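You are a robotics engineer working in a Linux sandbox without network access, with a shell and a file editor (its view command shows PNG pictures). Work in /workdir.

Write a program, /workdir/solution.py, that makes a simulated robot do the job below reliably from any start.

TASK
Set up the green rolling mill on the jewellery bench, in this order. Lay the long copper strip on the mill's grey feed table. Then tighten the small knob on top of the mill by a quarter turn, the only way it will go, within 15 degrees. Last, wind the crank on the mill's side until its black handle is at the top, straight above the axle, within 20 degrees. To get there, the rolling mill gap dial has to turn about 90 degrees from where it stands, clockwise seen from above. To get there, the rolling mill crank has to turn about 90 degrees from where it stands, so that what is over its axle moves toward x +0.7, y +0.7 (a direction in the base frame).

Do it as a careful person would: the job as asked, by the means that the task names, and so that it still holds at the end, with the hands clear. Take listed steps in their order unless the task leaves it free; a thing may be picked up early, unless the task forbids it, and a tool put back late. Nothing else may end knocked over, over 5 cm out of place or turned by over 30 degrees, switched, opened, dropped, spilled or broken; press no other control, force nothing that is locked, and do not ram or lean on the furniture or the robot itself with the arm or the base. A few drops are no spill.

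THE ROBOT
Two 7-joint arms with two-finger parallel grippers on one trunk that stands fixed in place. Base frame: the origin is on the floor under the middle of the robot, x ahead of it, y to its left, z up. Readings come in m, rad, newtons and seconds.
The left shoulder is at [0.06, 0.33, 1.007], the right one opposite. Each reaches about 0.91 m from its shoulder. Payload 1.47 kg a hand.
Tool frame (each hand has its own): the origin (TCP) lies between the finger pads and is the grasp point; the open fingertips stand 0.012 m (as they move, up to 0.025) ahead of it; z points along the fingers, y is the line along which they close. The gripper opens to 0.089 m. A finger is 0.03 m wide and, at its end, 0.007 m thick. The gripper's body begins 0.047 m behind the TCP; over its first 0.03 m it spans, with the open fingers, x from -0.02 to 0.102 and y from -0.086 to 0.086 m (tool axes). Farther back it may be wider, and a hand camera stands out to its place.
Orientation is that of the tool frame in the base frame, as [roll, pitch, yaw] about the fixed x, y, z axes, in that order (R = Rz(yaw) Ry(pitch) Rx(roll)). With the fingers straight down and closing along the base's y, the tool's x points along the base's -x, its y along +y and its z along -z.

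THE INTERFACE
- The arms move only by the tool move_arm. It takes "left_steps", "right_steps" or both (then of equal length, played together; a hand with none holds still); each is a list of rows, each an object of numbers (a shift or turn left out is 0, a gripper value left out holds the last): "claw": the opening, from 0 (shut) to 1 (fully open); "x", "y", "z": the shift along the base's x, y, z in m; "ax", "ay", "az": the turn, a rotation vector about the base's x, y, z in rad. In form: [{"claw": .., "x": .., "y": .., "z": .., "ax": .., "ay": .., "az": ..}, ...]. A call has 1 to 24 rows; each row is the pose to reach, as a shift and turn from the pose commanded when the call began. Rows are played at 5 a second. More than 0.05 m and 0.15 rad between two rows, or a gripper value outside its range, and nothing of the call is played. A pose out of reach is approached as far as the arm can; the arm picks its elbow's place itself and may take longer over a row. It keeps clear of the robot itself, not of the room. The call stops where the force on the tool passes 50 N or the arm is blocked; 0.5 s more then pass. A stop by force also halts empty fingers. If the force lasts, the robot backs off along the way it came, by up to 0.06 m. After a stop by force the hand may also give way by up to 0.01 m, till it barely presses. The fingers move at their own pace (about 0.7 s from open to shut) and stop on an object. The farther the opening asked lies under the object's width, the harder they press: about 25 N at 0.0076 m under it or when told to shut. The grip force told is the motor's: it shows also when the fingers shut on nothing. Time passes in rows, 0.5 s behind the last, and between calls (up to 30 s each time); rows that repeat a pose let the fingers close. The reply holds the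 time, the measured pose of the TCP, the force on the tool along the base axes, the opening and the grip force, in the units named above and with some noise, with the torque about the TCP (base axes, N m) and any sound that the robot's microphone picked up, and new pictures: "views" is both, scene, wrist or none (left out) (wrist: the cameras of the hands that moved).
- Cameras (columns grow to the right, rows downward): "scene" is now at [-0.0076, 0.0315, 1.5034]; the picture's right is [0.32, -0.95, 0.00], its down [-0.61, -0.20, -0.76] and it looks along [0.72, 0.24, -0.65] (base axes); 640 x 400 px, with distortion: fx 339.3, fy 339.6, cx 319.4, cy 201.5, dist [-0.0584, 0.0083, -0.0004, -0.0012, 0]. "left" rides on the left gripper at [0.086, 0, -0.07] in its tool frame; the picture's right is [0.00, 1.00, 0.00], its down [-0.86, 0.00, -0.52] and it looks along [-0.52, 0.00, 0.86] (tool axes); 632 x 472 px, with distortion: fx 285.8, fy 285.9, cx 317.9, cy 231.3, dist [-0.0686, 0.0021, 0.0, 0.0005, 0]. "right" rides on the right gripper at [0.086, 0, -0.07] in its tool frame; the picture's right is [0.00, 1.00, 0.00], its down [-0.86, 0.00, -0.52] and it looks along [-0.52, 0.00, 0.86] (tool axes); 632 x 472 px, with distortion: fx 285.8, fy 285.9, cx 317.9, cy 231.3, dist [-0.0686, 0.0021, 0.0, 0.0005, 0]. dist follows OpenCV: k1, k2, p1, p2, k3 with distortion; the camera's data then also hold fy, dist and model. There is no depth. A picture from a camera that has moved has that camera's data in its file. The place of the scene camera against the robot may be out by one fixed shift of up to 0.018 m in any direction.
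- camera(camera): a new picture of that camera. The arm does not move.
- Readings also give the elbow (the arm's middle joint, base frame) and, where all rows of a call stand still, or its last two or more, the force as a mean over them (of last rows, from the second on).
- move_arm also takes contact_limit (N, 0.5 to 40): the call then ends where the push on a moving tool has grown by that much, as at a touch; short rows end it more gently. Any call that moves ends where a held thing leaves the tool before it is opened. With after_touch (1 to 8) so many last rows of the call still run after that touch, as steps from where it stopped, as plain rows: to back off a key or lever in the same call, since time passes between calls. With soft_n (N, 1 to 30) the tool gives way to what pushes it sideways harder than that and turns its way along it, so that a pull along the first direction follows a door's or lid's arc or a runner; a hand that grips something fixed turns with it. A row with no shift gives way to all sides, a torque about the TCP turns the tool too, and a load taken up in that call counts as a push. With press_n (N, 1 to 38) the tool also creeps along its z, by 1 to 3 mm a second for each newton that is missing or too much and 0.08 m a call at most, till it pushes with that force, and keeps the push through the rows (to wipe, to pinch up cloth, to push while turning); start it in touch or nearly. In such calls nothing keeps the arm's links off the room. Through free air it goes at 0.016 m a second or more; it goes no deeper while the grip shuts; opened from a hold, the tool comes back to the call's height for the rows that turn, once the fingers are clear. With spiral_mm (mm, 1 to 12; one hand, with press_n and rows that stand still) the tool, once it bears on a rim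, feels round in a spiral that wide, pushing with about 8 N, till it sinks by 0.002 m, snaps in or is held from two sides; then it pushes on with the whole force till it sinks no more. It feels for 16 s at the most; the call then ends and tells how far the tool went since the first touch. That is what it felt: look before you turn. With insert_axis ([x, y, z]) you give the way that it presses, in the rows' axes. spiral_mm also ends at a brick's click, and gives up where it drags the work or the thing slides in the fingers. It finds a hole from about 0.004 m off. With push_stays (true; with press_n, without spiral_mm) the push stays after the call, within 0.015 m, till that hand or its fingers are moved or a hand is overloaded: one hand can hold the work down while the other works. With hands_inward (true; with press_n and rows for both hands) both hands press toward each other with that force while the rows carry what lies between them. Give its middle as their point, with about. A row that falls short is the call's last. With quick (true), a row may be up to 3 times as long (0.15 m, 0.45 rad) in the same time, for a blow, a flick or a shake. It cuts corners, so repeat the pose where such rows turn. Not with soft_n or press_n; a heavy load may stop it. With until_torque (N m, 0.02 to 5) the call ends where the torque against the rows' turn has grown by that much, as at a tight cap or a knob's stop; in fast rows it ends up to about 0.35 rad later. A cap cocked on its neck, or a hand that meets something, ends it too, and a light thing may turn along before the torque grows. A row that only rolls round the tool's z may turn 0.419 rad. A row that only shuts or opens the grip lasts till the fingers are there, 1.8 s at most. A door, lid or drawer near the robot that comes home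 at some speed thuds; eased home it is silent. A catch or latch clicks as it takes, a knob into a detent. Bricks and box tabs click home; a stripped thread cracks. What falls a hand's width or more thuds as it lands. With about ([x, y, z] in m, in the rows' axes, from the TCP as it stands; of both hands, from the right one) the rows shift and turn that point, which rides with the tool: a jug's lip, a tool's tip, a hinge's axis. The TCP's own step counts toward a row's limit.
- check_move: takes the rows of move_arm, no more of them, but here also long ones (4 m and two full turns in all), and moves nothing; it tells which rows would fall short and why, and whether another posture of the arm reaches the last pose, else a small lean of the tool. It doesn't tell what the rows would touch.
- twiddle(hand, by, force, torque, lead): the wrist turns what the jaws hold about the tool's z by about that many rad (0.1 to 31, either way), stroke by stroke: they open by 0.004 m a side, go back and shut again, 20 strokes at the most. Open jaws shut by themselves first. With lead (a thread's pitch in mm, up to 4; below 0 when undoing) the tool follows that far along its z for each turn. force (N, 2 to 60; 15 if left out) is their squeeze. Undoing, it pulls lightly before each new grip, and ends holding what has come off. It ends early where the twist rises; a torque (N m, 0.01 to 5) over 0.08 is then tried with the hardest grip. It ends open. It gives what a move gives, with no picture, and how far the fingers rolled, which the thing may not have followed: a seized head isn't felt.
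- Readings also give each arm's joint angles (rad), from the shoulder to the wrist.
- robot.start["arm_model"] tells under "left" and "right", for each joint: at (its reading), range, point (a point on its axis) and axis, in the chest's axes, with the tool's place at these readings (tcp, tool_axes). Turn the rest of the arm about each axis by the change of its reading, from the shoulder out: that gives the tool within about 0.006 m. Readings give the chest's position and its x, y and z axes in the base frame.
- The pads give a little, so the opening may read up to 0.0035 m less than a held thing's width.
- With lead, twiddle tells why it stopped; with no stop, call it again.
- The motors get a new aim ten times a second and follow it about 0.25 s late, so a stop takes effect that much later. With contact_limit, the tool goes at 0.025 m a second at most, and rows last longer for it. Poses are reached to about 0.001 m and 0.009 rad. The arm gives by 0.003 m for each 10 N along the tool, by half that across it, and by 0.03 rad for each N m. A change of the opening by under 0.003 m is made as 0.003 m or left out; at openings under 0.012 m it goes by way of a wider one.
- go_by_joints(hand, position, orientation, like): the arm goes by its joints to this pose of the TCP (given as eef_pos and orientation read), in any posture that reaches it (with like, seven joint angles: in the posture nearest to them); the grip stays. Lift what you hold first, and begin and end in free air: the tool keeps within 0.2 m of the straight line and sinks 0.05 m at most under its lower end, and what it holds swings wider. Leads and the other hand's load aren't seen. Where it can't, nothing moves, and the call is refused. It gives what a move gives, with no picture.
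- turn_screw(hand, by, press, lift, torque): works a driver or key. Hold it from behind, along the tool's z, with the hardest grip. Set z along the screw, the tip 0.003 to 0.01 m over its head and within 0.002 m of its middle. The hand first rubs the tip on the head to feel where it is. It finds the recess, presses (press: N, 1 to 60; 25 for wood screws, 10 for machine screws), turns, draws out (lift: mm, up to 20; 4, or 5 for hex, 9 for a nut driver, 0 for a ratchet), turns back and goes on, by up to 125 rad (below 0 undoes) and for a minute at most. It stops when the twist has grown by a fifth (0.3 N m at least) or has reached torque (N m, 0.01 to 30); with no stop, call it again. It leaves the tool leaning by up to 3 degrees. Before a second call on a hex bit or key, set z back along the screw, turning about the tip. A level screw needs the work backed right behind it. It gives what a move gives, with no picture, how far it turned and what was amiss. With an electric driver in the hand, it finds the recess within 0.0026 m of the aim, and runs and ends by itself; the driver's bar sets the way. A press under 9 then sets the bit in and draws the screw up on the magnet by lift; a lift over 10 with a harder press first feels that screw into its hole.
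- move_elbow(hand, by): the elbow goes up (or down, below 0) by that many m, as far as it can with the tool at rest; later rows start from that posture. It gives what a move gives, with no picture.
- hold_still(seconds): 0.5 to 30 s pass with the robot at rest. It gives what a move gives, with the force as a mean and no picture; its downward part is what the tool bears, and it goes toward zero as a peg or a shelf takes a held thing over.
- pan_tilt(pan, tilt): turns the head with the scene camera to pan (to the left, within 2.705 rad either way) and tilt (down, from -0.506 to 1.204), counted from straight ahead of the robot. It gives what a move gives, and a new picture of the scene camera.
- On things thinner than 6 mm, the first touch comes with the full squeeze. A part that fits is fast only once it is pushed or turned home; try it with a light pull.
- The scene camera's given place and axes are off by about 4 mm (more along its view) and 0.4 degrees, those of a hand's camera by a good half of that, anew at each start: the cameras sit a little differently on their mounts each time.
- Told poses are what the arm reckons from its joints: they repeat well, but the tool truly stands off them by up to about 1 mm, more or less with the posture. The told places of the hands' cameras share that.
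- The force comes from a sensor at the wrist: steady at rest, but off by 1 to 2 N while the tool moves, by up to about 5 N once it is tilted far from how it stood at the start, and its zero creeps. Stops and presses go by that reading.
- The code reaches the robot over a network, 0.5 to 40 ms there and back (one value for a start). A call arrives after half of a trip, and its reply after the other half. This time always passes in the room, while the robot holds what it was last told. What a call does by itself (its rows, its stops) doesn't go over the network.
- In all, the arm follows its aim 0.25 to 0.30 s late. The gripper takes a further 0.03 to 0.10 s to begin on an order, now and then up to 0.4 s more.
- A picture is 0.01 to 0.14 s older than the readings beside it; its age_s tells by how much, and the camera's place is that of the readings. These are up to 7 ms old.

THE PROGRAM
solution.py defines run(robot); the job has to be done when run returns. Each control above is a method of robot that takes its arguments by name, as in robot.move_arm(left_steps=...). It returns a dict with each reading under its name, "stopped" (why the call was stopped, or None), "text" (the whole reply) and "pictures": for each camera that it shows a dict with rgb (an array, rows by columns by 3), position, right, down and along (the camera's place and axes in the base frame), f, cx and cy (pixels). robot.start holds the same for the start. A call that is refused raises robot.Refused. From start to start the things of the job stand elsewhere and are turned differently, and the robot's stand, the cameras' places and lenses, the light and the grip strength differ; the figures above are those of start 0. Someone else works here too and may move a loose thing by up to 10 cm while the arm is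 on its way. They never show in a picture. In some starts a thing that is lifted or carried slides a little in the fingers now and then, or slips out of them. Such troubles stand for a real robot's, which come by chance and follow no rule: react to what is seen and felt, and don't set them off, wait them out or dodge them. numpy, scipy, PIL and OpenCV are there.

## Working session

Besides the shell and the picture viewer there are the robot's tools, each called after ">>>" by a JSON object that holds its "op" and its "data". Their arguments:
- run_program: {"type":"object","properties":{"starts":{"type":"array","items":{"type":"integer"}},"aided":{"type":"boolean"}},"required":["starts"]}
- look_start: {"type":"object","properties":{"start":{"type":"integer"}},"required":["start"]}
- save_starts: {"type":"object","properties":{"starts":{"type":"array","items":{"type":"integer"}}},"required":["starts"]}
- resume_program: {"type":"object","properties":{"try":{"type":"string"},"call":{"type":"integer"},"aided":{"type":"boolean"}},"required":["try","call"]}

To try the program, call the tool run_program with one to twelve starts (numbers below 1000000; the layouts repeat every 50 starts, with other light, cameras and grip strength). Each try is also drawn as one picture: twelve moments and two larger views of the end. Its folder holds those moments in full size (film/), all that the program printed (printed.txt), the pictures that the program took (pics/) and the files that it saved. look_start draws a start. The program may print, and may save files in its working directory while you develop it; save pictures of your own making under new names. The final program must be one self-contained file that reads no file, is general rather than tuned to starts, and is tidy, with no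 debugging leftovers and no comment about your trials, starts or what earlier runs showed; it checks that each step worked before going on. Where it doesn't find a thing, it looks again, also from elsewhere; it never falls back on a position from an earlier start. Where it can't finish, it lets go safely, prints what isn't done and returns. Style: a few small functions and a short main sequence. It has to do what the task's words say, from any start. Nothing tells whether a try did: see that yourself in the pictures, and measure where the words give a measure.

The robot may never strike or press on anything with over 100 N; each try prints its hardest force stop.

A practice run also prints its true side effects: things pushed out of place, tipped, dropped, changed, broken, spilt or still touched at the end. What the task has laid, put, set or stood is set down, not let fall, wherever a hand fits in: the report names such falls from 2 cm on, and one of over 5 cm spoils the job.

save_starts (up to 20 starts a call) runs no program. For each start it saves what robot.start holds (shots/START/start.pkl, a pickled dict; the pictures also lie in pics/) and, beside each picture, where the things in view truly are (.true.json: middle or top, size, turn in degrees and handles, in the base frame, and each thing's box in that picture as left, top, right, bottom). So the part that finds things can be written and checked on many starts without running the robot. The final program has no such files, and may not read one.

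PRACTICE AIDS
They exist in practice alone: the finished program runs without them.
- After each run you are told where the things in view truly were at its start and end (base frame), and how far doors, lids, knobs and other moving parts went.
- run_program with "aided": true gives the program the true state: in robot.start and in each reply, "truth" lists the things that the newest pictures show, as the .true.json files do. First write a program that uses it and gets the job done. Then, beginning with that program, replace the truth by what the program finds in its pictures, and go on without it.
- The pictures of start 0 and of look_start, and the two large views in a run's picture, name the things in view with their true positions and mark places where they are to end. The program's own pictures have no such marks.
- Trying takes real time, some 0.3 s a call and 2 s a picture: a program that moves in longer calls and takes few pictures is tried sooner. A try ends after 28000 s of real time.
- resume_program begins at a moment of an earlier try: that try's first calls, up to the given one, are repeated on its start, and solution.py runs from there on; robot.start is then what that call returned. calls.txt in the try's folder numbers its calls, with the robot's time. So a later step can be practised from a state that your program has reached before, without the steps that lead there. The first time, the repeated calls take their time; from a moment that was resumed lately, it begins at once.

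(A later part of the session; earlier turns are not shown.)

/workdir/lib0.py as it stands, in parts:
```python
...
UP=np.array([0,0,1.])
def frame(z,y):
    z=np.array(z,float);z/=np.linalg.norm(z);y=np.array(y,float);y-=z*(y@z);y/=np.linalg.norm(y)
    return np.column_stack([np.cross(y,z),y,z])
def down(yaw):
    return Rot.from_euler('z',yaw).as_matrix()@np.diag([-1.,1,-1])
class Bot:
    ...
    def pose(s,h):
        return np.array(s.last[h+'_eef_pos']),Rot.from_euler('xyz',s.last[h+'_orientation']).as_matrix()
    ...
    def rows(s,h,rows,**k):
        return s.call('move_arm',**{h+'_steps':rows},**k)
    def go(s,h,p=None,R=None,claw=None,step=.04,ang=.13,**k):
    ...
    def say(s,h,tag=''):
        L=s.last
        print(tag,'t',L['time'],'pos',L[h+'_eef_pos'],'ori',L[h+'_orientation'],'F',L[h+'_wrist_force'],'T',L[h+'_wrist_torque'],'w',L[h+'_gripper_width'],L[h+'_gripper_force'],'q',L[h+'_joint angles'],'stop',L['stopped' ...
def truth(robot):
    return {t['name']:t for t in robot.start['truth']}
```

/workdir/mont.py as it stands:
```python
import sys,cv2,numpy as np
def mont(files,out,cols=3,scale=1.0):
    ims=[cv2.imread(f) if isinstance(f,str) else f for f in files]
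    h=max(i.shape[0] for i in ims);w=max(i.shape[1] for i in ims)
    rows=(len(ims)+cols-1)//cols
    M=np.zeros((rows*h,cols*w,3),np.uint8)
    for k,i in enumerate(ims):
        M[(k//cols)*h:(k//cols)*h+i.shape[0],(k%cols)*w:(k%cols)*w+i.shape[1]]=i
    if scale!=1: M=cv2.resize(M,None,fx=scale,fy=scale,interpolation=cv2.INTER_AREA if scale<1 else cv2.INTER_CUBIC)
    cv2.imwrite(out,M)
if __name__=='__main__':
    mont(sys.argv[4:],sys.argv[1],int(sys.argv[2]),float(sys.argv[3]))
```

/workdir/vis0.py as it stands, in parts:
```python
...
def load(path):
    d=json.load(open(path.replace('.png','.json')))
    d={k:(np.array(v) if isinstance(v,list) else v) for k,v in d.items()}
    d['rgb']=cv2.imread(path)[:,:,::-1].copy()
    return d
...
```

```bash
cd /workdir; R=$(ls -d runs/* | tail -1); cat $R/printed.txt | cut -c1-330; python3 mont.py v/a.png 3 1 $(ls $R/pics/*_left.png | tail -n +2)
```

```text
 t 3.0 pos [0.5129, 0.2923, 1.0114] ori [-3.138, 0.0, 3.108] F [0.3, -0.1, 0.2] T [0.0, 0.05, -0.01] w 0.0 19.7 q [0.579, -0.086, -0.48, 1.997, -0.038, 1.22, -3.061] stop None
 t 4.5 pos [0.5125, 0.2918, 0.9005] ori [3.134, 0.0, 3.107] F [0.1, -0.2, 0.1] T [0.02, 0.01, 0.0] w 0.0 20.2 q [1.922, -0.124, -1.812, 2.204, -0.161, 0.915, -2.969] stop None
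   TRUTH {'name': 'copper strip', 'centre': [0.494, 0.237, 0.861], 'size': [0.016, 0.08, 0.001], 'yaw': 78.0, 'tilt': 0, 'foot_top_z': [0.86, 0.861]}
 t 6.1 pos [0.5133, 0.291, 0.8843] ori [-3.14, 0.0, 3.106] F [-0.1, 0.1, 1.6] T [0.0, 0.03, 0.01] w 0.0 20.1 q [1.972, -0.197, -1.855, 2.22, -0.246, 0.88, -2.908] stop stopped in row 1 (left hand): the force on the tool changed by as much as was asked; the commanded pose now lies on the row's line, as far along as the tool got
time: 6.1
left_eef_pos: [0.5133, 0.291, 0.8843]
left_orientation: [-3.14, 0.0, 3.106]
left_wrist_force: [-0.1, 0.1, 1.6]
left_wrist_torque: [0.0, 0.03, 0.01]
left_gripper_width: 0.0
left_gripper_force: 20.1
left_joint angles: [1.972, -0.197, -1.855, 2.22, -0.246, 0.88, -2.908]
left_elbow: [0.1349, 0.3771, 1.291]
right_eef_pos: [0.2371, -0.3118, 1.3101]
right_orientation: [-3.142, 0.0, 3.141]
right_wrist_force: [-0.4, 0.4, 0.3]
right_wrist_torque: [-0.07, -0.06, -0.01]
right_gripper_width: 0.0888
right_gripper_force: 0.1
right_joint angles: [1.096, -0.67, -0.312, 1.443, -0.265, 2.327, -2.477]
right_elbow: [0.009, -0.4651, 1.268]
left joints allow a turn about the tool's z of: [0.698, -6.109]
chest position: [-0.0, -0.0001, 1.0071]
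chest axes: [[1.0, 0.0, 0.0001], [0.0, 1.0, 0.0], [-0.0001, 0.0, 1.0]]
head pan, tilt: [0.033, 0.84]
stopped in row 1 (left hand): the force on the tool changed by as much as was asked; the commanded pose now lies on the row's line, as far along as the tool got
 t 7.4 pos [0.5134, 0.2911, 0.8843] ori [-3.14, 0.0, 3.106] F [-2.3, -0.9, 6.0] T [-0.03, 0.1, 0.02] w 0.0 20.0 q [1.97, -0.201, -1.855, 2.22, -0.248, 0.88, -2.906] stop None
 t 8.9 pos [0.5133, 0.2432, 0.8844] ori [3.14, 0.0, 3.109] F [-0.7, 3.4, 6.6] T [0.04, 0.05, -0.01] w 0.0 19.9 q [2.103, -0.251, -1.869, 2.192, -0.312, 0.899, -2.752] stop None
   TRUTH {'name': 'copper strip', 'centre': [0.482, 0.202, 0.861], 'size': [0.016, 0.08, 0.001], 'yaw': 78.0, 'tilt': 0, 'foot_top_z': [0.86, 0.861]}
 t 11.5 pos [0.5135, 0.2404, 0.8845] ori [3.142, 0.0, -2.182] F [-0.5, 0.6, 6.1] T [0.02, 0.07, -0.02] w 0.0 20.7 q [2.211, -0.194, -1.984, 2.194, -0.23, 0.881, -1.815] stop None
   TRUTH {'name': 'copper strip', 'centre': [0.482, 0.202, 0.861], 'size': [0.016, 0.08, 0.001], 'yaw': 78.0, 'tilt': 0, 'foot_top_z': [0.86, 0.861]}
 t 14.1 pos [0.513, 0.2391, 0.8844] ori [-3.137, 0.002, 3.14] F [0.3, -1.7, 4.5] T [-0.03, 0.13, 0.04] w 0.0 20.8 q [2.023, -0.367, -1.758, 2.183, -0.447, 0.934, -2.615] stop None
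   TRUTH {'name': 'copper strip', 'centre': [0.482, 0.202, 0.861], 'size': [0.016, 0.08, 0.001], 'yaw': 78.0, 'tilt': 0, 'foot_top_z': [0.86, 0.861]}
 t 15.8 pos [0.4549, 0.2409, 0.8845] ori [-3.138, 0.009, -3.141] F [3.6, 0.3, 5.3] T [0.03, 0.06, -0.02] w 0.0 20.1 q [1.546, -0.384, -1.285, 2.395, -0.473, 0.908, -2.557] stop None
   TRUTH {'name': 'copper strip', 'centre': [0.482, 0.202, 0.861], 'size': [0.016, 0.08, 0.001], 'yaw': 78.0, 'tilt': 0, 'foot_top_z': [0.86, 0.861]}
 t 16.7 pos [0.4527, 0.242, 0.9323] ori [-3.14, 0.004, -3.14] F [0.2, 0.2, -0.1] T [-0.03, 0.01, 0.0] w 0.0 20.1 q [1.449, -0.464, -1.127, 2.321, -0.476, 1.077, -2.538] stop None
   TRUTH {'name': 'copper strip', 'centre': [0.482, 0.202, 0.861], 'size': [0.016, 0.08, 0.001], 'yaw': 78.0, 'tilt': 0, 'foot_top_z': [0.86, 0.861]}
```

View /workdir/v/a.png

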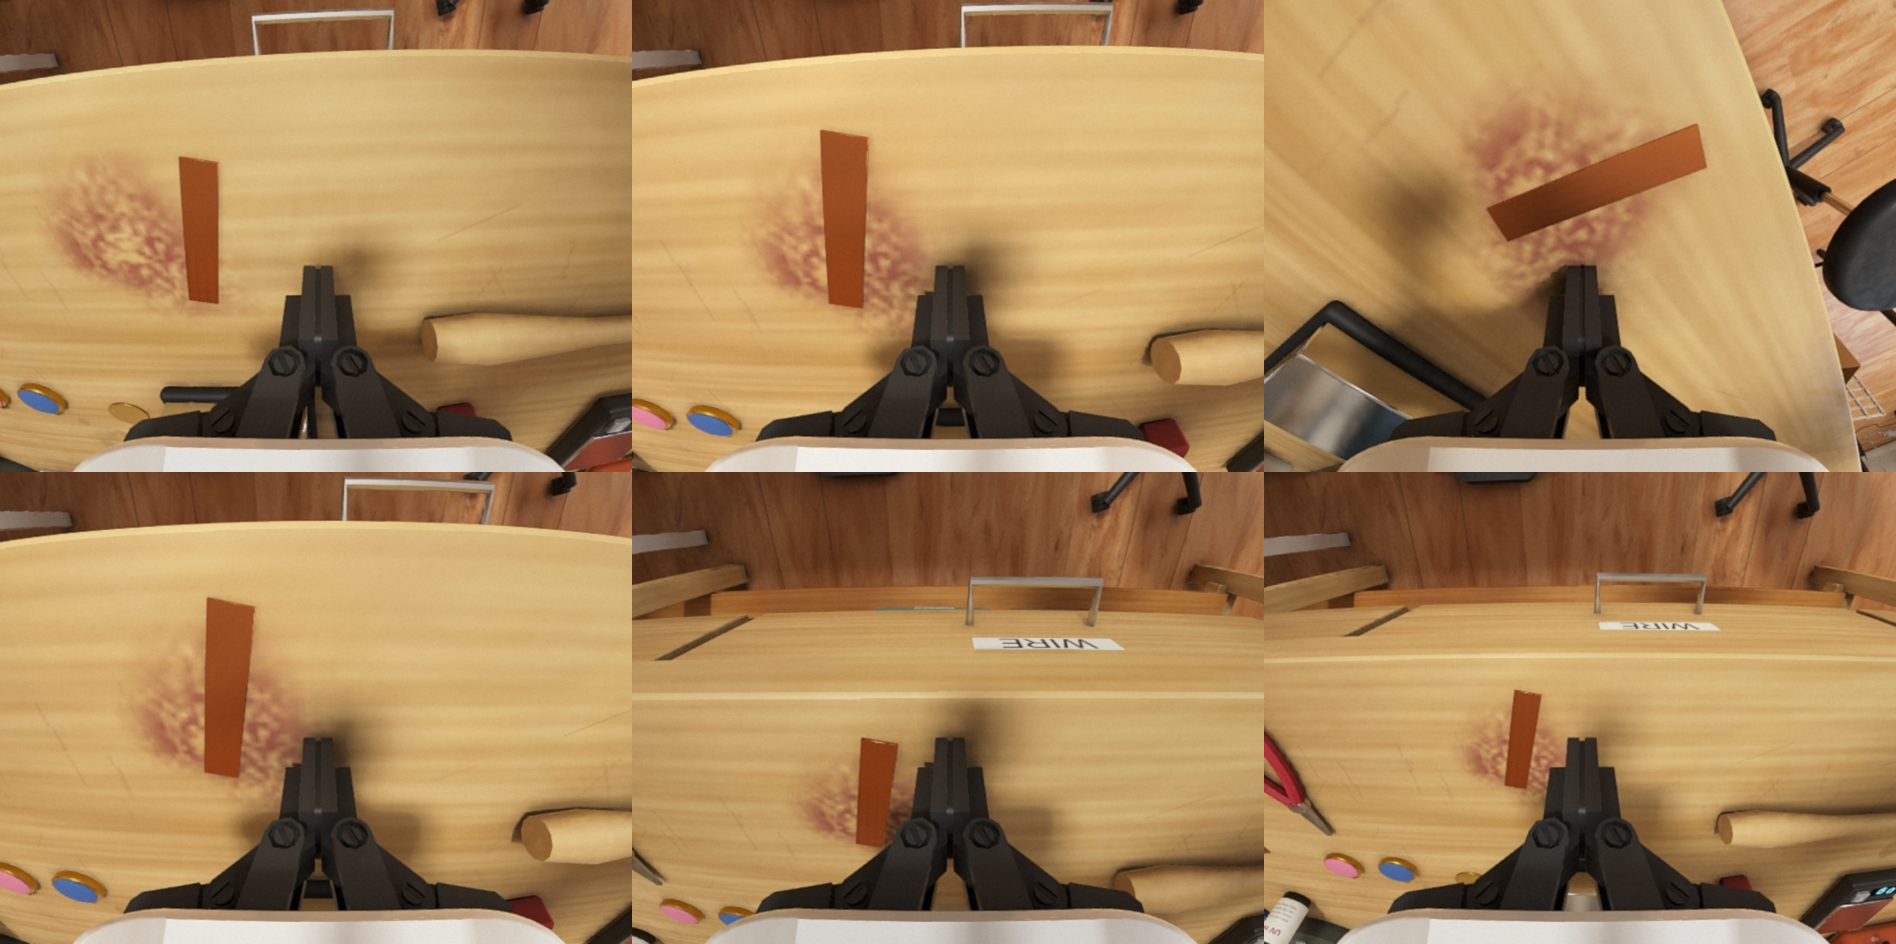

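```bash
cd /workdir; cat lib0.py > solution.py; cat >> solution.py <<'E'
def tr(b,name='copper strip'):
    for t in b.last.get('truth',[]):
        if t['name']==name:
            print('   TRUTH',t['centre'],t['yaw'],t['tilt']);return t
def run(robot):
    b=Bot(robot);T=truth(robot)
    dial=np.array(T['rolling mill gap dial']['pivot']);st=np.array(T['copper strip']['centre'])
    h='left'
    yaw=np.radians(T['copper strip']['yaw']-90)
    b.go(h,st+[0,0,.15],down(yaw),claw=0,views='wrist');tr(b)
    for i in range(5):
        b.go(h,st+[0,0,.05],down(yaw),claw=0,views='wrist');t=tr(b);print(b.last['time'])
        if np.linalg.norm(st-t['centre'])<.001 and i: break
        st=np.array(t['centre']);yaw=np.radians(t['yaw']-90)
    b.go(h,st+[0,0,.032],down(yaw))
    b.go(h,st+[0,0,.01],down(yaw),contact_limit=3);b.say(h)
    b.rows(h,[{}]*4,press_n=6);b.say(h)
    p,R=b.pose(h)
    b.go(h,p+[0,-.05,0],R,step=.01,press_n=6,views='wrist');b.say(h);tr(b)
    p,R=b.pose(h)
    b.go(h,p,down(yaw+1),ang=.1,press_n=6,views='wrist');b.say(h);tr(b)
    p,R=b.pose(h)
    b.go(h,p,down(0),ang=.1,press_n=6,views='wrist');b.say(h);tr(b)
    p,R=b.pose(h)
    b.go(h,[.425,p[1],p[2]],R,step=.01,press_n=6,views='wrist');b.say(h);tr(b)
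    p,R=b.pose(h)
    b.go(h,p+[0,0,.05],R,views='wrist');b.say(h);tr(b)
E
```

```text
(no output)
```

>>> {"op": "run_program", "data": {"starts": [14], "aided": true}}

```text
start 14: the program ran to its end; ended at 19 s after 11 calls; force stops 0; side effects: none; picture: runs/005_start14/film.png
truly, at the start (base frame, m): copper strip middle [0.513, 0.292, 0.861], turned 88.0 degrees; rolling mill feed table top [0.494, -0.27, 0.945], turned -90.0 degrees; rolling mill gap dial middle [0.56, -0.27, 1.047], turned to 0.0 degrees (shut 0.0, open 210.0); rolling mill crank middle [0.529, -0.407, 0.922], turned to 90.0 degrees (shut 0.0, open 360.0)
truly, at the end (base frame, m): copper strip middle [0.436, 0.241, 0.861], turned 90.0 degrees; rolling mill feed table top [0.494, -0.27, 0.945], turned -90.0 degrees; rolling mill gap dial middle [0.56, -0.27, 1.047], turned to 0.0 degrees (shut 0.0, open 210.0); rolling mill crank middle [0.529, -0.407, 0.922], turned to 90.0 degrees (shut 0.0, open 360.0); nylon jaw pliers middle [0.52, 0.015, 0.865], turned 12.0 degrees; steel bench block middle [0.67, 0.23, 0.875], turned -90.0 degrees; brass blank middle [0.66, 0.13, 0.861], turned 0.0 degrees; wire drawer middle [0.608, 0.3, 0.736], slid to 0.0 (shut 0.0, open 0.332); nylon jaw pliers jaw middle [0.513, -0.012, 0.865], turned to 0.0 degrees (shut 0.0, open 24.0); chasing hammer middle [0.557, 0.477, 0.873], turned 88.0 degrees; resin pendant middle [0.64, 0.06, 0.863], turned -90.0 degrees; rouge bar middle [0.7, 0.4, 0.872], turned 10.0 degrees; resin pendant middle [0.64, 0.0, 0.863], turned -90.0 degrees; jewellery scale tare button middle [0.678, 0.535, 0.88], slid to -0.0 (shut 0.0, open 0.002); buffing motor switch middle [0.797, 0.36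, 0.89], slid to -0.0 (shut 0.0, open 0.002); copper offcut middle [0.63, -0.095, 0.861], turned 0.0 degrees
truly, parts that move: rolling mill gap dial turns from 0 (shut) to 210 (open) degrees: 0 at the start, 0 to 0 on the way, 0 at the end; rolling mill crank turns from 0 (shut) to 360 (open) degrees: 90 at the start, 90 to 90 on the way, 90 at the end; wire drawer slides from 0 (shut) to 332 (open) mm: 0 at the start, 0 to 0 on the way, 0 at the end; buffing motor switch slides from 0 (shut) to 2 (open) mm: -0 at the start, -0 to -0 on the way, -0 at the end; jewellery scale tare button slides from 0 (shut) to 2 (open) mm: -0 at the start, -0 to -0 on the way, -0 at the end; nylon jaw pliers jaw turns from 0 (shut) to 24 (open) degrees: 0 at the start, 0 to 0 on the way, 0 at the end; buffing mop turns from 0 (shut) to 360 (open) degrees: 0 at the start, 0 to 0 on the way, 0 at the end
   TRUTH [0.513, 0.292, 0.861] 88.0 0
   TRUTH [0.513, 0.292, 0.861] 88.0 0
4.5
   TRUTH [0.513, 0.292, 0.861] 88.0 0
5.4
 t 7.5 pos [0.5122, 0.2907, 0.8854] ori [3.141, 0.0, 3.11] F [-0.1, 0.1, 1.3] T [-0.02, 0.04, -0.01] w 0.0 20.0 q [1.892, -0.257, -1.763, 2.218, -0.325, 0.899, -2.843] stop stopped in row 1 (left hand): the force on the tool changed by as much as was asked; the commanded pose now lies on the row's line, as far along as the tool got
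 t 8.8 pos [0.5137, 0.2919, 0.8854] ori [3.141, 0.002, 3.11] F [0.0, 0.0, 4.4] T [0.0, 0.03, -0.01] w 0.0 19.7 q [1.897, -0.262, -1.768, 2.215, -0.33, 0.899, -2.841] stop None
 t 10.4 pos [0.5142, 0.2423, 0.8856] ori [3.138, 0.002, 3.11] F [-0.9, 1.2, 4.9] T [0.01, 0.08, -0.03] w 0.0 19.5 q [2.061, -0.302, -1.813, 2.183, -0.375, 0.918, -2.702] stop None
   TRUTH [0.516, 0.246, 0.861] 88.0 0
 t 12.9 pos [0.5145, 0.2411, 0.8855] ori [-3.141, 0.002, -2.183] F [0.1, 0.9, 6.6] T [0.0, 0.06, -0.03] w 0.0 19.9 q [2.173, -0.213, -1.946, 2.189, -0.257, 0.89, -1.799] stop None
   TRUTH [0.516, 0.243, 0.861] 91.0 0
 t 15.4 pos [0.5144, 0.2413, 0.8855] ori [3.138, -0.003, -3.131] F [-1.0, 1.0, 7.6] T [0.02, 0.06, 0.06] w 0.0 19.9 q [2.019, -0.405, -1.745, 2.168, -0.494, 0.965, -2.573] stop None
   TRUTH [0.516, 0.243, 0.861] 90.0 0
 t 17.8 pos [0.4258, 0.2415, 0.8854] ori [3.141, -0.002, -3.135] F [2.2, -0.1, 5.2] T [-0.01, -0.03, -0.01] w 0.0 19.8 q [1.445, -0.496, -1.164, 2.471, -0.56, 0.962, -2.459] stop None
   TRUTH [0.437, 0.241, 0.861] 90.0 0
 t 18.7 pos [0.4236, 0.2419, 0.9325] ori [3.141, -0.004, -3.135] F [0.1, 0.2, 0.0] T [-0.03, 0.01, 0.0] w 0.0 20.1 q [1.379, -0.571, -1.031, 2.402, -0.538, 1.124, -2.454] stop None
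   TRUTH [0.436, 0.241, 0.861] 90.0 0
```

```bash
cd /workdir; R=$(ls -d runs/* | tail -1); head -20 $R/printed.txt | cut -c1-200; python3 mont.py v/a.png 3 .8 $(ls $R/pics/*_left.png | tail -n 6)
```

```text
   TRUTH [0.513, 0.292, 0.861] 88.0 0
   TRUTH [0.513, 0.292, 0.861] 88.0 0
4.5
   TRUTH [0.513, 0.292, 0.861] 88.0 0
5.4
 t 7.5 pos [0.5122, 0.2907, 0.8854] ori [3.141, 0.0, 3.11] F [-0.1, 0.1, 1.3] T [-0.02, 0.04, -0.01] w 0.0 20.0 q [1.892, -0.257, -1.763, 2.218, -0.325, 0.899, -2.843] stop stopped in row 1 (left hand
 t 8.8 pos [0.5137, 0.2919, 0.8854] ori [3.141, 0.002, 3.11] F [0.0, 0.0, 4.4] T [0.0, 0.03, -0.01] w 0.0 19.7 q [1.897, -0.262, -1.768, 2.215, -0.33, 0.899, -2.841] stop None
 t 10.4 pos [0.5142, 0.2423, 0.8856] ori [3.138, 0.002, 3.11] F [-0.9, 1.2, 4.9] T [0.01, 0.08, -0.03] w 0.0 19.5 q [2.061, -0.302, -1.813, 2.183, -0.375, 0.918, -2.702] stop None
   TRUTH [0.516, 0.246, 0.861] 88.0 0
 t 12.9 pos [0.5145, 0.2411, 0.8855] ori [-3.141, 0.002, -2.183] F [0.1, 0.9, 6.6] T [0.0, 0.06, -0.03] w 0.0 19.9 q [2.173, -0.213, -1.946, 2.189, -0.257, 0.89, -1.799] stop None
   TRUTH [0.516, 0.243, 0.861] 91.0 0
 t 15.4 pos [0.5144, 0.2413, 0.8855] ori [3.138, -0.003, -3.131] F [-1.0, 1.0, 7.6] T [0.02, 0.06, 0.06] w 0.0 19.9 q [2.019, -0.405, -1.745, 2.168, -0.494, 0.965, -2.573] stop None
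   TRUTH [0.516, 0.243, 0.861] 90.0 0
 t 17.8 pos [0.4258, 0.2415, 0.8854] ori [3.141, -0.002, -3.135] F [2.2, -0.1, 5.2] T [-0.01, -0.03, -0.01] w 0.0 19.8 q [1.445, -0.496, -1.164, 2.471, -0.56, 0.962, -2.459] stop None
   TRUTH [0.437, 0.241, 0.861] 90.0 0
 t 18.7 pos [0.4236, 0.2419, 0.9325] ori [3.141, -0.004, -3.135] F [0.1, 0.2, 0.0] T [-0.03, 0.01, 0.0] w 0.0 20.1 q [1.379, -0.571, -1.031, 2.402, -0.538, 1.124, -2.454] stop None
   TRUTH [0.436, 0.241, 0.861] 90.0 0
```

View /workdir/v/a.png

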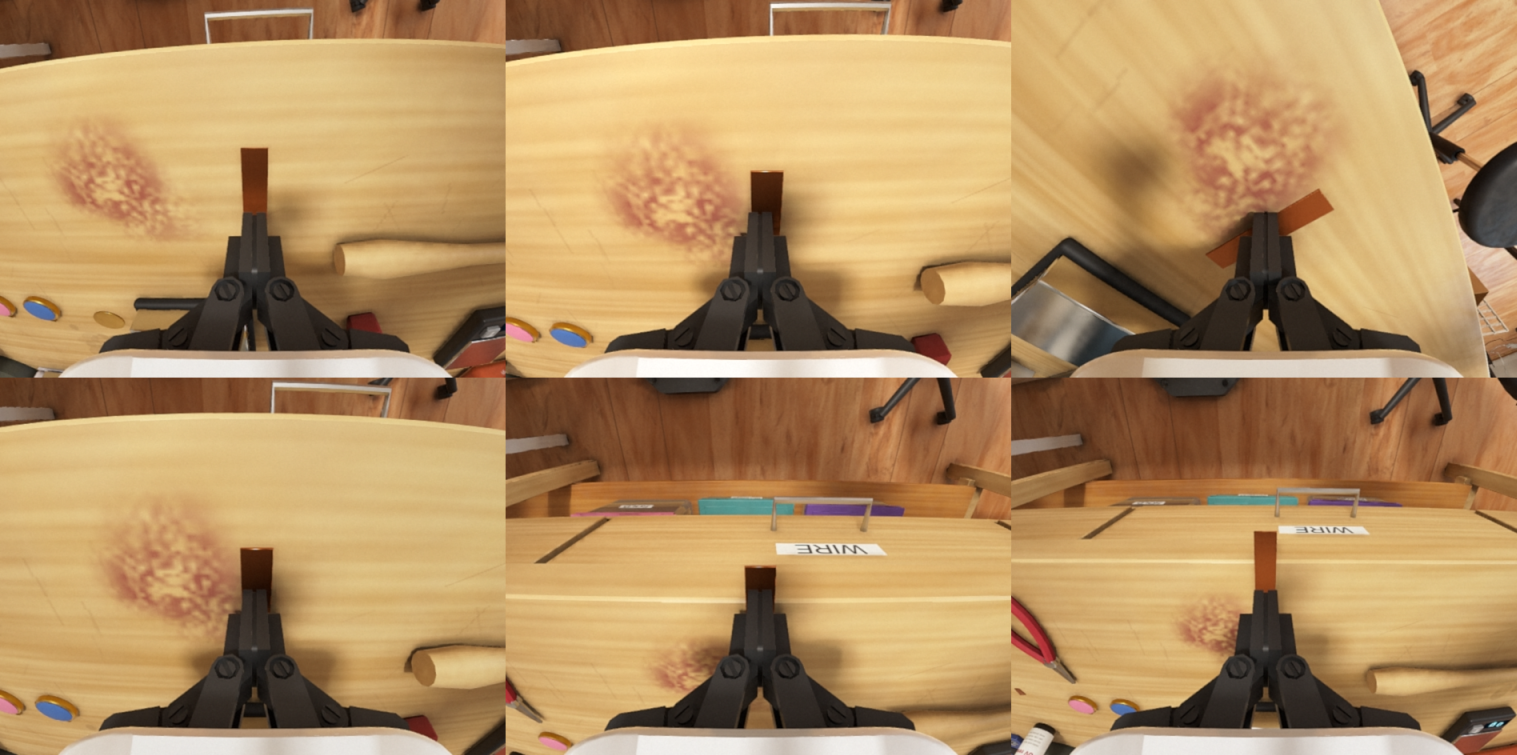

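```bash
cd /workdir; cat lib0.py > solution.py; cat >> solution.py <<'E'
def tr(b,name='copper strip'):
    for t in b.last.get('truth',[]):
        if t['name']==name:
            print('   TRUTH',t['centre'],t['yaw'],t['tilt']);return t
def say(b,h):
    L=b.last;print('t',L['time'],L[h+'_eef_pos'],L[h+'_orientation'],'F',L[h+'_wrist_force'],'T',L[h+'_wrist_torque'],L[h+'_gripper_width'],(L['stopped'] or '')[:60])
def run(robot):
    b=Bot(robot);T=truth(robot)
    dial=np.array(T['rolling mill gap dial']['pivot']);st=np.array(T['copper strip']['centre'])
    h='left'
    yaw=np.radians(T['copper strip']['yaw'])
    b.go(h,st+[0,0,.15],down(yaw),claw=.6,views='wrist');tr(b)
    for i in range(7):
        b.go(h,st+[0,0,.05],down(yaw),views='wrist');t=tr(b);print(b.last['time'])
        if np.linalg.norm(st-t['centre'])<.001 and i: break
        st=np.array(t['centre']);yaw=np.radians(t['yaw'])
    b.go(h,st+[0,0,.032],down(yaw))
    b.go(h,st+[0,0,.01],down(yaw),contact_limit=3);say(b,h)
    N=8
    b.rows(h,[{}]*4,press_n=N);say(b,h)
    p,R=b.pose(h)
    b.go(h,p+[0,-.05,0],R,step=.01,press_n=N,views='wrist');say(b,h);tr(b)
    p,R=b.pose(h)
    b.go(h,p,down(yaw-1),ang=.1,press_n=N,views='wrist');say(b,h);tr(b)
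    p,R=b.pose(h)
    b.go(h,p,down(yaw),ang=.1,press_n=N,views='wrist');say(b,h);tr(b)
    p,R=b.pose(h)
    b.go(h,p+[-.04,0,0],R,step=.01,press_n=N,views='wrist');say(b,h);tr(b)
    p,R=b.pose(h)
    b.go(h,p,down(yaw-1.5),ang=.1,press_n=14,views='wrist');say(b,h);tr(b)
    p,R=b.pose(h)
    b.go(h,p+[0,0,.05],R,views='wrist');say(b,h);tr(b)
E
```

```text
(no output)
```

>>> {"op": "run_program", "data": {"starts": [14], "aided": true}}

```text
start 14: the program ran to its end; ended at 22 s after 12 calls; force stops 0; side effects: none; picture: runs/006_start14/film.png
truly, at the start (base frame, m): copper strip middle [0.513, 0.292, 0.861], turned 88.0 degrees; rolling mill feed table top [0.494, -0.27, 0.945], turned -90.0 degrees; rolling mill gap dial middle [0.56, -0.27, 1.047], turned to 0.0 degrees (shut 0.0, open 210.0); rolling mill crank middle [0.529, -0.407, 0.922], turned to 90.0 degrees (shut 0.0, open 360.0)
truly, at the end (base frame, m): copper strip middle [0.482, 0.237, 0.861], turned 29.0 degrees; rolling mill feed table top [0.494, -0.27, 0.945], turned -90.0 degrees; rolling mill gap dial middle [0.56, -0.27, 1.047], turned to 0.0 degrees (shut 0.0, open 210.0); rolling mill crank middle [0.529, -0.407, 0.922], turned to 90.0 degrees (shut 0.0, open 360.0); steel bench block middle [0.67, 0.23, 0.875], turned -90.0 degrees; brass blank middle [0.66, 0.13, 0.861], turned 0.0 degrees; wire drawer middle [0.608, 0.3, 0.736], slid to 0.0 (shut 0.0, open 0.332); nylon jaw pliers middle [0.52, 0.015, 0.865], turned 12.0 degrees; resin pendant middle [0.64, 0.06, 0.863], turned -90.0 degrees; chasing hammer middle [0.557, 0.477, 0.873], turned 88.0 degrees; nylon jaw pliers jaw middle [0.513, -0.012, 0.865], turned to 0.0 degrees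 (shut 0.0, open 24.0); rouge bar middle [0.7, 0.4, 0.872], turned 10.0 degrees; resin pendant middle [0.64, 0.0, 0.863], turned -90.0 degrees; buffing motor switch middle [0.797, 0.36, 0.89], slid to -0.0 (shut 0.0, open 0.002); jewellery scale tare button middle [0.678, 0.535, 0.88], slid to -0.0 (shut 0.0, open 0.002); copper offcut middle [0.6, -0.13, 0.861], turned 9.0 degrees
truly, parts that move: rolling mill gap dial turns from 0 (shut) to 210 (open) degrees: 0 at the start, 0 to 0 on the way, 0 at the end; rolling mill crank turns from 0 (shut) to 360 (open) degrees: 90 at the start, 90 to 90 on the way, 90 at the end; wire drawer slides from 0 (shut) to 332 (open) mm: 0 at the start, 0 to 0 on the way, 0 at the end; buffing motor switch slides from 0 (shut) to 2 (open) mm: -0 at the start, -0 to -0 on the way, -0 at the end; jewellery scale tare button slides from 0 (shut) to 2 (open) mm: -0 at the start, -0 to -0 on the way, -0 at the end; nylon jaw pliers jaw turns from 0 (shut) to 24 (open) degrees: 0 at the start, 0 to 0 on the way, 0 at the end; buffing mop turns from 0 (shut) to 360 (open) degrees: 0 at the start, 0 to 0 on the way, 0 at the end
   TRUTH [0.513, 0.292, 0.861] 88.0 0
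   TRUTH [0.513, 0.292, 0.861] 88.0 0
4.3
   TRUTH [0.513, 0.292, 0.861] 88.0 0
5.0
t 7.0 [0.513, 0.2921, 0.8836] [-3.141, 0.0, -1.604] F [0.3, 0.1, 0.6] T [-0.03, 0.02, 0.0] 0.0528 stopped in row 1 (left hand): the force on the tool changed 
t 8.3 [0.5138, 0.2922, 0.8833] [-3.141, 0.0, -1.604] F [-2.3, 0.4, 7.9] T [0.01, 0.18, 0.0] 0.0536 
t 9.9 [0.5148, 0.2436, 0.8834] [-3.14, 0.002, -1.602] F [-0.1, 2.1, 6.2] T [0.08, 0.05, -0.01] 0.0532 
   TRUTH [0.515, 0.244, 0.861] 89.0 0
t 12.6 [0.5151, 0.241, 0.8831] [-3.133, 0.002, -2.607] F [0.3, 0.2, 9.0] T [0.01, 0.05, 0.1] 0.0536 
   TRUTH [0.519, 0.243, 0.861] 46.0 0
t 15.3 [0.515, 0.2406, 0.8833] [-3.141, -0.007, -1.618] F [0.8, -0.6, 7.3] T [0.07, -0.07, -0.12] 0.0536 
   TRUTH [0.517, 0.246, 0.861] 86.0 0
t 16.7 [0.4757, 0.2417, 0.883] [-3.137, -0.007, -1.612] F [2.8, 0.2, 6.8] T [0.05, -0.1, -0.02] 0.0536 
   TRUTH [0.483, 0.246, 0.861] 86.0 0
t 20.8 [0.4756, 0.241, 0.8791] [3.128, 0.014, -3.103] F [-0.5, 0.7, 11.1] T [0.08, 0.02, 0.08] 0.058 
   TRUTH [0.482, 0.237, 0.861] 29.0 0
t 21.6 [0.4724, 0.2417, 0.9153] [3.129, 0.0, -3.103] F [0.1, 0.1, 0.2] T [-0.01, 0.02, -0.01] 0.0532 stopped in row 2 (left hand): the held thing left the tool; 
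   TRUTH [0.482, 0.237, 0.861] 29.0 0
```

```bash
cd /workdir; R=$(ls -d runs/* | tail -1); python3 mont.py v/a.png 3 .8 $(ls $R/pics/*_left.png | tail -n 6)
```

```text
(no output)
```

View /workdir/v/a.png

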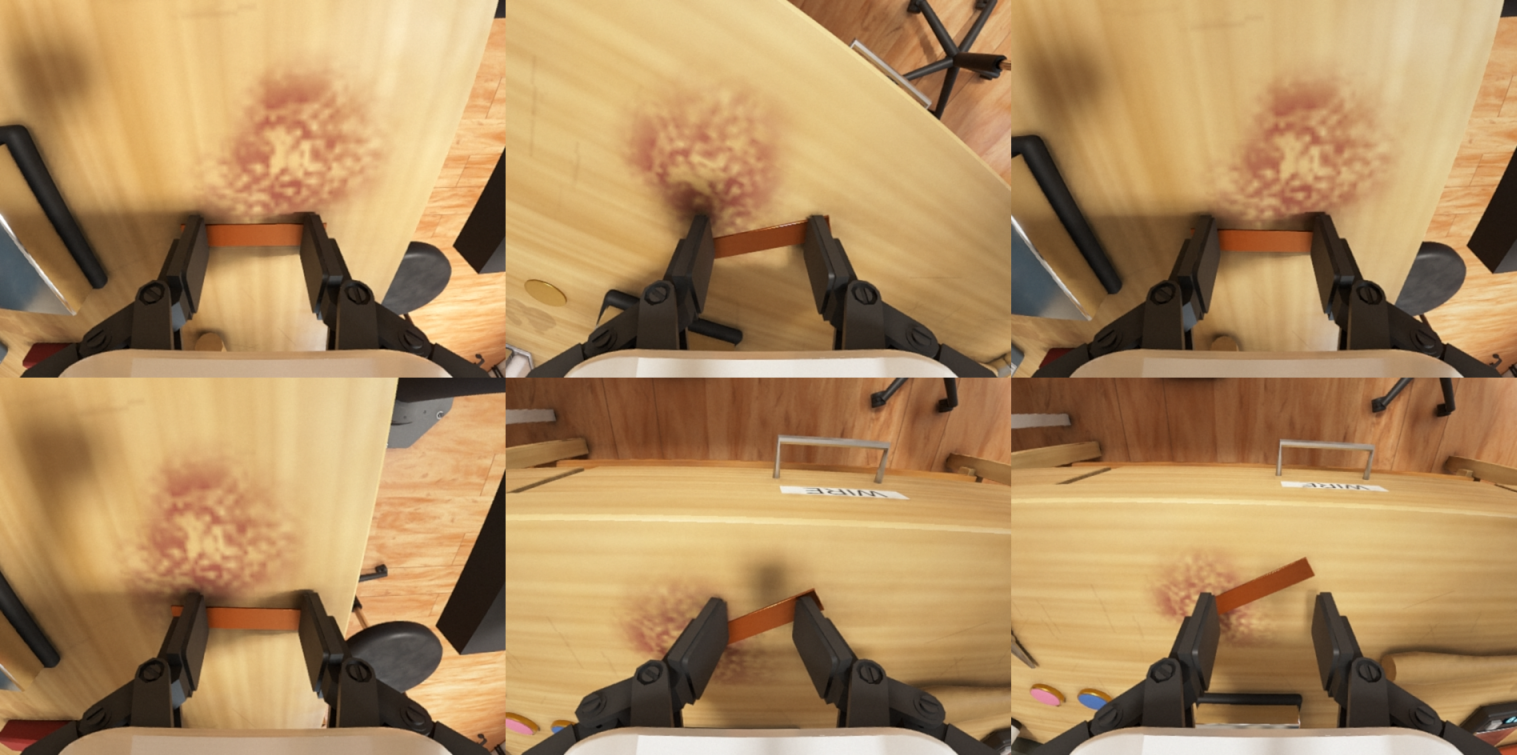

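```bash
cd /workdir; cat > kin.py <<'E'
import pickle,numpy as np
from scipy.spatial.transform import Rotation as Rot
from scipy.optimize import least_squares
M=pickle.load(open('/workdir/shots/0/start.pkl','rb'))['arm_model']
CH=np.array([0,0,1.007])
def rod(a,t):
    K=np.array([[0,-a[2],a[1]],[a[2],0,-a[0]],[-a[1],a[0],0]]);return np.eye(3)+np.sin(t)*K+(1-np.cos(t))*K@K
def fk(h,q):
    m=M[h];R=np.eye(3);t=np.zeros(3);pts=[];ax=[]
    for i in range(7):
        a=np.array(m['axis'][i]);a/=np.linalg.norm(a);p=np.array(m['point'][i])
        pts.append(R@p+t+CH);ax.append(R@a)
        Ri=rod(a,q[i]-m['at'][i]);t=R@(p-Ri@p)+t;R=R@Ri
    return R@np.array(m['tcp'])+t+CH,R@np.array(m['tool_axes']).T,np.array(pts),np.array(ax)
def ik(h,p,R,q0,w=.002):
    lo,hi=np.array(M[h]['range']).T;q=np.clip(np.array(q0,float),lo+.03,hi-.03)
    for it in range(150):
        P,Q,pts,ax=fk(h,q);e=np.r_[p-P,.3*Rot.from_matrix(R@Q.T).as_rotvec()]
        if np.linalg.norm(e)<2e-4:break
        J=np.vstack([np.cross(ax,P-pts).T,.3*ax.T])
        dq=J.T@np.linalg.solve(J@J.T+1e-4*np.eye(6),e);dq*=min(1,.3/np.abs(dq).max())
        q=np.clip(q+dq,lo+.03,hi-.03)
    return q,np.linalg.norm(e)
STANDS={'A0':([.622,.24],45),'A2':([.658,.276],45),'A5':([.728,.276],45),'A7':([.693,.311],45),'A9':([.693,.24],45),'B3':([.66,-.27],0),'B12':([.61,-.32],0),'B14':([.56,-.27],0)}
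if __name__=='__main__':
    np.set_printoptions(precision=3,suppress=True)
    for h in M:
        P,R,pts,ax=fk(h,np.zeros(7));print(h,P,R,pts,ax,sep='\n')
    for q4 in np.arange(0,3.2,.2):
        pts=fk('right',[0,0,0,q4,0,0,0])[2];print(round(q4,1),np.linalg.norm(pts[4]-pts[0]).round(3),end='; ')
E
python3 kin.py
cat lib0.py > solution.py; cat >> solution.py <<'E'
def run(robot):
    b=Bot(robot)
    b.go('left',[.2,.6,1.25],down(.8));b.say('left')
    b.go('right',[.25,-.55,1.25],down(0));b.say('right')
    for pan,tilt in [(.5,.5),(-.6,.5),(1.5,.6),(0,1.2),(1.2,1.2)]:
        robot.pan_tilt(pan=pan,tilt=tilt)
    for rows in [[{'x':.1}],[{'x':.1},{'x':.9}],[{'x':-.15,'y':.2,'z':-.3}],[{'az':-2.5}]]:
        r=robot.check_move(right_steps=rows);print({k:v for k,v in r.items() if k!='pictures'})
E
```

```text
left
[-0.041  0.33   1.889]
[[-1. -0.  0.]
 [ 0. -1. -0.]
 [ 0. -0.  1.]]
[[ 0.06   0.33   1.007]
 [ 0.06   0.33   1.007]
 [ 0.06   0.33   1.3  ]
 [ 0.113  0.33   1.3  ]
 [ 0.035  0.33   1.642]
 [ 0.035  0.33   1.642]
 [-0.041  0.33   1.74 ]]
[[ 0.  0. -1.]
 [ 0.  1.  0.]
 [-0. -0. -1.]
 [ 0.  1. -0.]
 [-0.  0. -1.]
 [ 0.  1.  0.]
 [-0.  0. -1.]]
right
[-0.041 -0.33   1.889]
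[[-1.  0.  0.]
 [-0. -1.  0.]
 [ 0.  0.  1.]]
[[ 0.06  -0.33   1.007]
 [ 0.06  -0.33   1.007]
 [ 0.06  -0.33   1.3  ]
 [ 0.113 -0.33   1.3  ]
 [ 0.035 -0.33   1.643]
 [ 0.035 -0.33   1.643]
 [-0.041 -0.33   1.74 ]]
[[ 0.  0.  1.]
 [-0.  1.  0.]
 [-0. -0.  1.]
 [ 0.  1. -0.]
 [ 0.  0.  1.]
 [ 0.  1. -0.]
 [ 0.  0.  1.]]
0.0 0.636; 0.2 0.646; 0.4 0.649; 0.6 0.646; 0.8 0.636; 1.0 0.62; 1.2 0.598; 1.4 0.57; 1.6 0.536; 1.8 0.497; 2.0 0.454; 2.2 0.405; 2.4 0.353; 2.6 0.298; 2.8 0.24; 3.0 0.181; 
```

>>> {"op": "run_program", "data": {"starts": [0]}}

```text
start 0: the program ran to its end; ended at 15 s after 11 calls; force stops 0; side effects: none; picture: runs/007_start0/film.png
truly, at the start (base frame, m): copper strip middle [0.217, 0.498, 0.861], turned -131.0 degrees; rolling mill feed table top [0.576, 0.194, 0.945], turned -45.0 degrees; rolling mill gap dial middle [0.622, 0.24, 1.047], turned to 0.0 degrees (shut 0.0, open 210.0); rolling mill crank middle [0.698, 0.121, 0.922], turned to 90.0 degrees (shut 0.0, open 360.0)
truly, at the end (base frame, m): copper strip middle [0.217, 0.498, 0.861], turned -131.0 degrees; rolling mill feed table top [0.576, 0.194, 0.945], turned -45.0 degrees; rolling mill gap dial middle [0.622, 0.24, 1.047], turned to 0.0 degrees (shut 0.0, open 210.0); rolling mill crank middle [0.698, 0.121, 0.922], turned to 90.0 degrees (shut 0.0, open 360.0); steel bench block middle [0.347, 0.672, 0.875], turned -45.0 degrees; thread tension dial middle [0.171, -0.878, 0.998], turned to 90.0 degrees (shut 0.0, open 180.0); chasing hammer middle [0.092, 0.767, 0.873], turned 133.0 degrees; rouge bar middle [0.248, 0.813, 0.872], turned 55.0 degrees; brass blank middle [0.41, 0.594, 0.861], turned 45.0 degrees
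truly, parts that move: rolling mill gap dial turns from 0 (shut) to 210 (open) degrees: 0 at the start, 0 to 0 on the way, 0 at the end; rolling mill crank turns from 0 (shut) to 360 (open) degrees: 90 at the start, 90 to 90 on the way, 90 at the end; thread tension dial turns from 0 (shut) to 180 (open) degrees: 90 at the start, 90 to 90 on the way, 90 at the end
 t 2.4 pos [0.1996, 0.6006, 1.25] ori [-3.138, -0.004, -2.342] F [0.2, -0.4, 0.3] T [0.05, 0.0, 0.01] w 0.0887 0.0 q [1.04, -1.063, -0.531, 1.438, -0.852, 2.519, -2.328] stop None
 t 5.9 pos [0.2503, -0.5492, 1.2495] ori [3.136, -0.002, -3.142] F [-0.1, 0.6, 0.7] T [-0.05, -0.02, -0.01] w 0.0887 0.1 q [1.307, -1.094, -0.483, 1.463, -0.831, 2.553, -2.812] stop None
{'stopped': None, 'text': 'every row is in reach', 'every row is in reach': ''}
{'stopped': None, 'text': 'right hand would fall short: row 2 (row 2: joint 7 at its end (1 is at the shoulder); short by 0.676 m and 0.017 rad; no clear posture reaches the last pose from here)', 'right hand would fall short': 'row 2 (row 2: joint 7 at its end (1 is at the shoulder); short by 0.676 m and 0.017 rad; no clear posture reaches the last pose from here)'}
{'stopped': None, 'text': "right hand would fall short: row 1 (row 1: the arm would meet the robot's body; short by 0.11 m and 0.0 rad; no clear posture reaches the last pose from here)", 'right hand would fall short': "row 1 (row 1: the arm would meet the robot's body; short by 0.11 m and 0.0 rad; no clear posture reaches the last pose from here)"}
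{'stopped': None, 'text': 'every row is in reach', 'every row is in reach': ''}
```

```bash
cd /workdir; R=$(ls -d runs/* | tail -1); python3 mont.py v/a.png 3 1 $(ls $R/pics/*_scene.png | tail -n 5)
```

```text
(no output)
```

View /workdir/v/a.png

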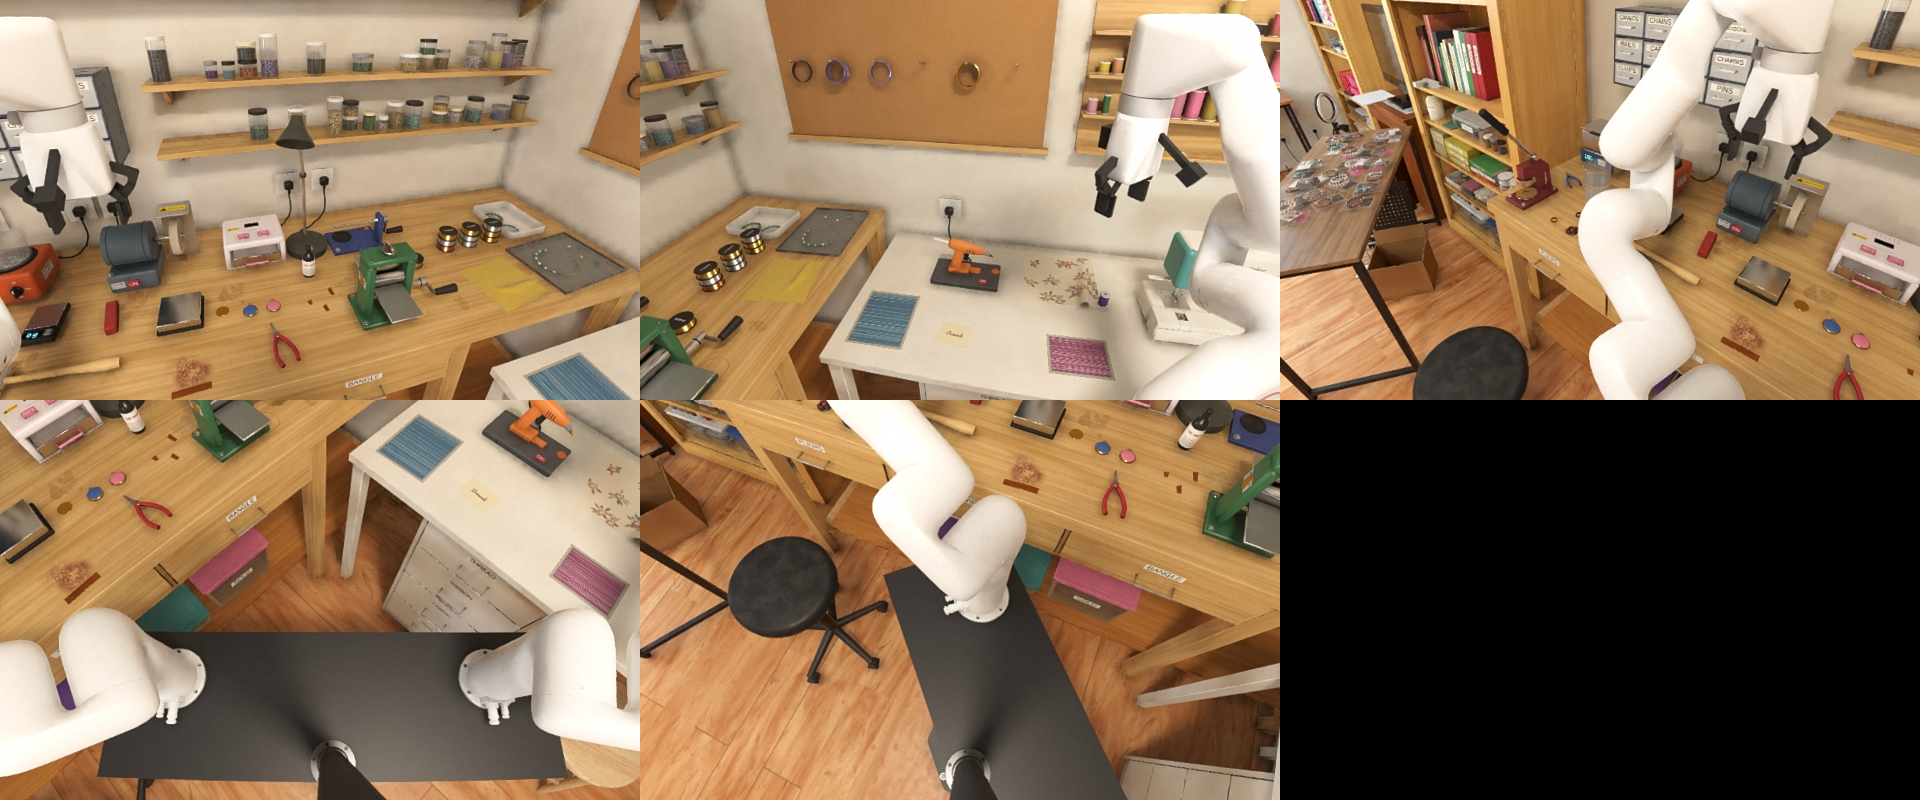

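```bash
cd /workdir; cat lib0.py > solution.py; cat >> solution.py <<'E'
def run(robot):
    b=Bot(robot);T=truth(robot)
    dial=np.array(T['rolling mill gap dial']['pivot']);yaw=np.radians(T['rolling mill feed table']['yaw']+90)
    W=np.array([np.cos(yaw),np.sin(yaw),0]);U=np.cross(UP,W)
    at=lambda u,w,z: np.r_[dial[:2],z]+u*U+w*W
    b.go('left',[.3,.55,1.25],down(.8))
    msgs={}
    def chk(h,p,R):
        p0,R0=b.pose(h)
        row=dict(zip(['x','y','z','ax','ay','az'],map(float,np.r_[p-p0,Rot.from_matrix(R@R0.T).as_rotvec()])))
        t=robot.check_move(**{h+'_steps':[row]})['text']
        k='Y' if 'every row' in t else '.' if 'no clear posture' in t else 'o'
        msgs[k]=t
        return k
    def flat(th,side):
        z=W*np.cos(th)+U*np.sin(th);return frame(z,UP*side)
    ths=[-60,-45,-30,-15,0,15,30,45,60]
    print('theta',ths)
    for side in (1,-1):
        print('camera toward u',(flat(0,side)[:,0]@U).round())
        for u in (.15,.25,.32,.38,.44):
            print('pick',u,' '.join(chk('right',at(u,-.175,.861),flat(np.radians(t),side)) for t in ths))
        print('place   ',' '.join(chk('right',at(0,-.14,.946),flat(np.radians(t),side)) for t in ths))
    b.go('right',[.25,-.55,1.25],down(0))
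    for u in (.25,.32,.38,.44,.5):
        print('slide',u,'  '.join(''.join(chk('left',at(u,w,.883),down(yaw+a)) for a in (0,np.pi/2,np.pi,-np.pi/2)) for w in (-.12,-.09,-.05)))
    print(msgs)
E
```

```text
(no output)
```

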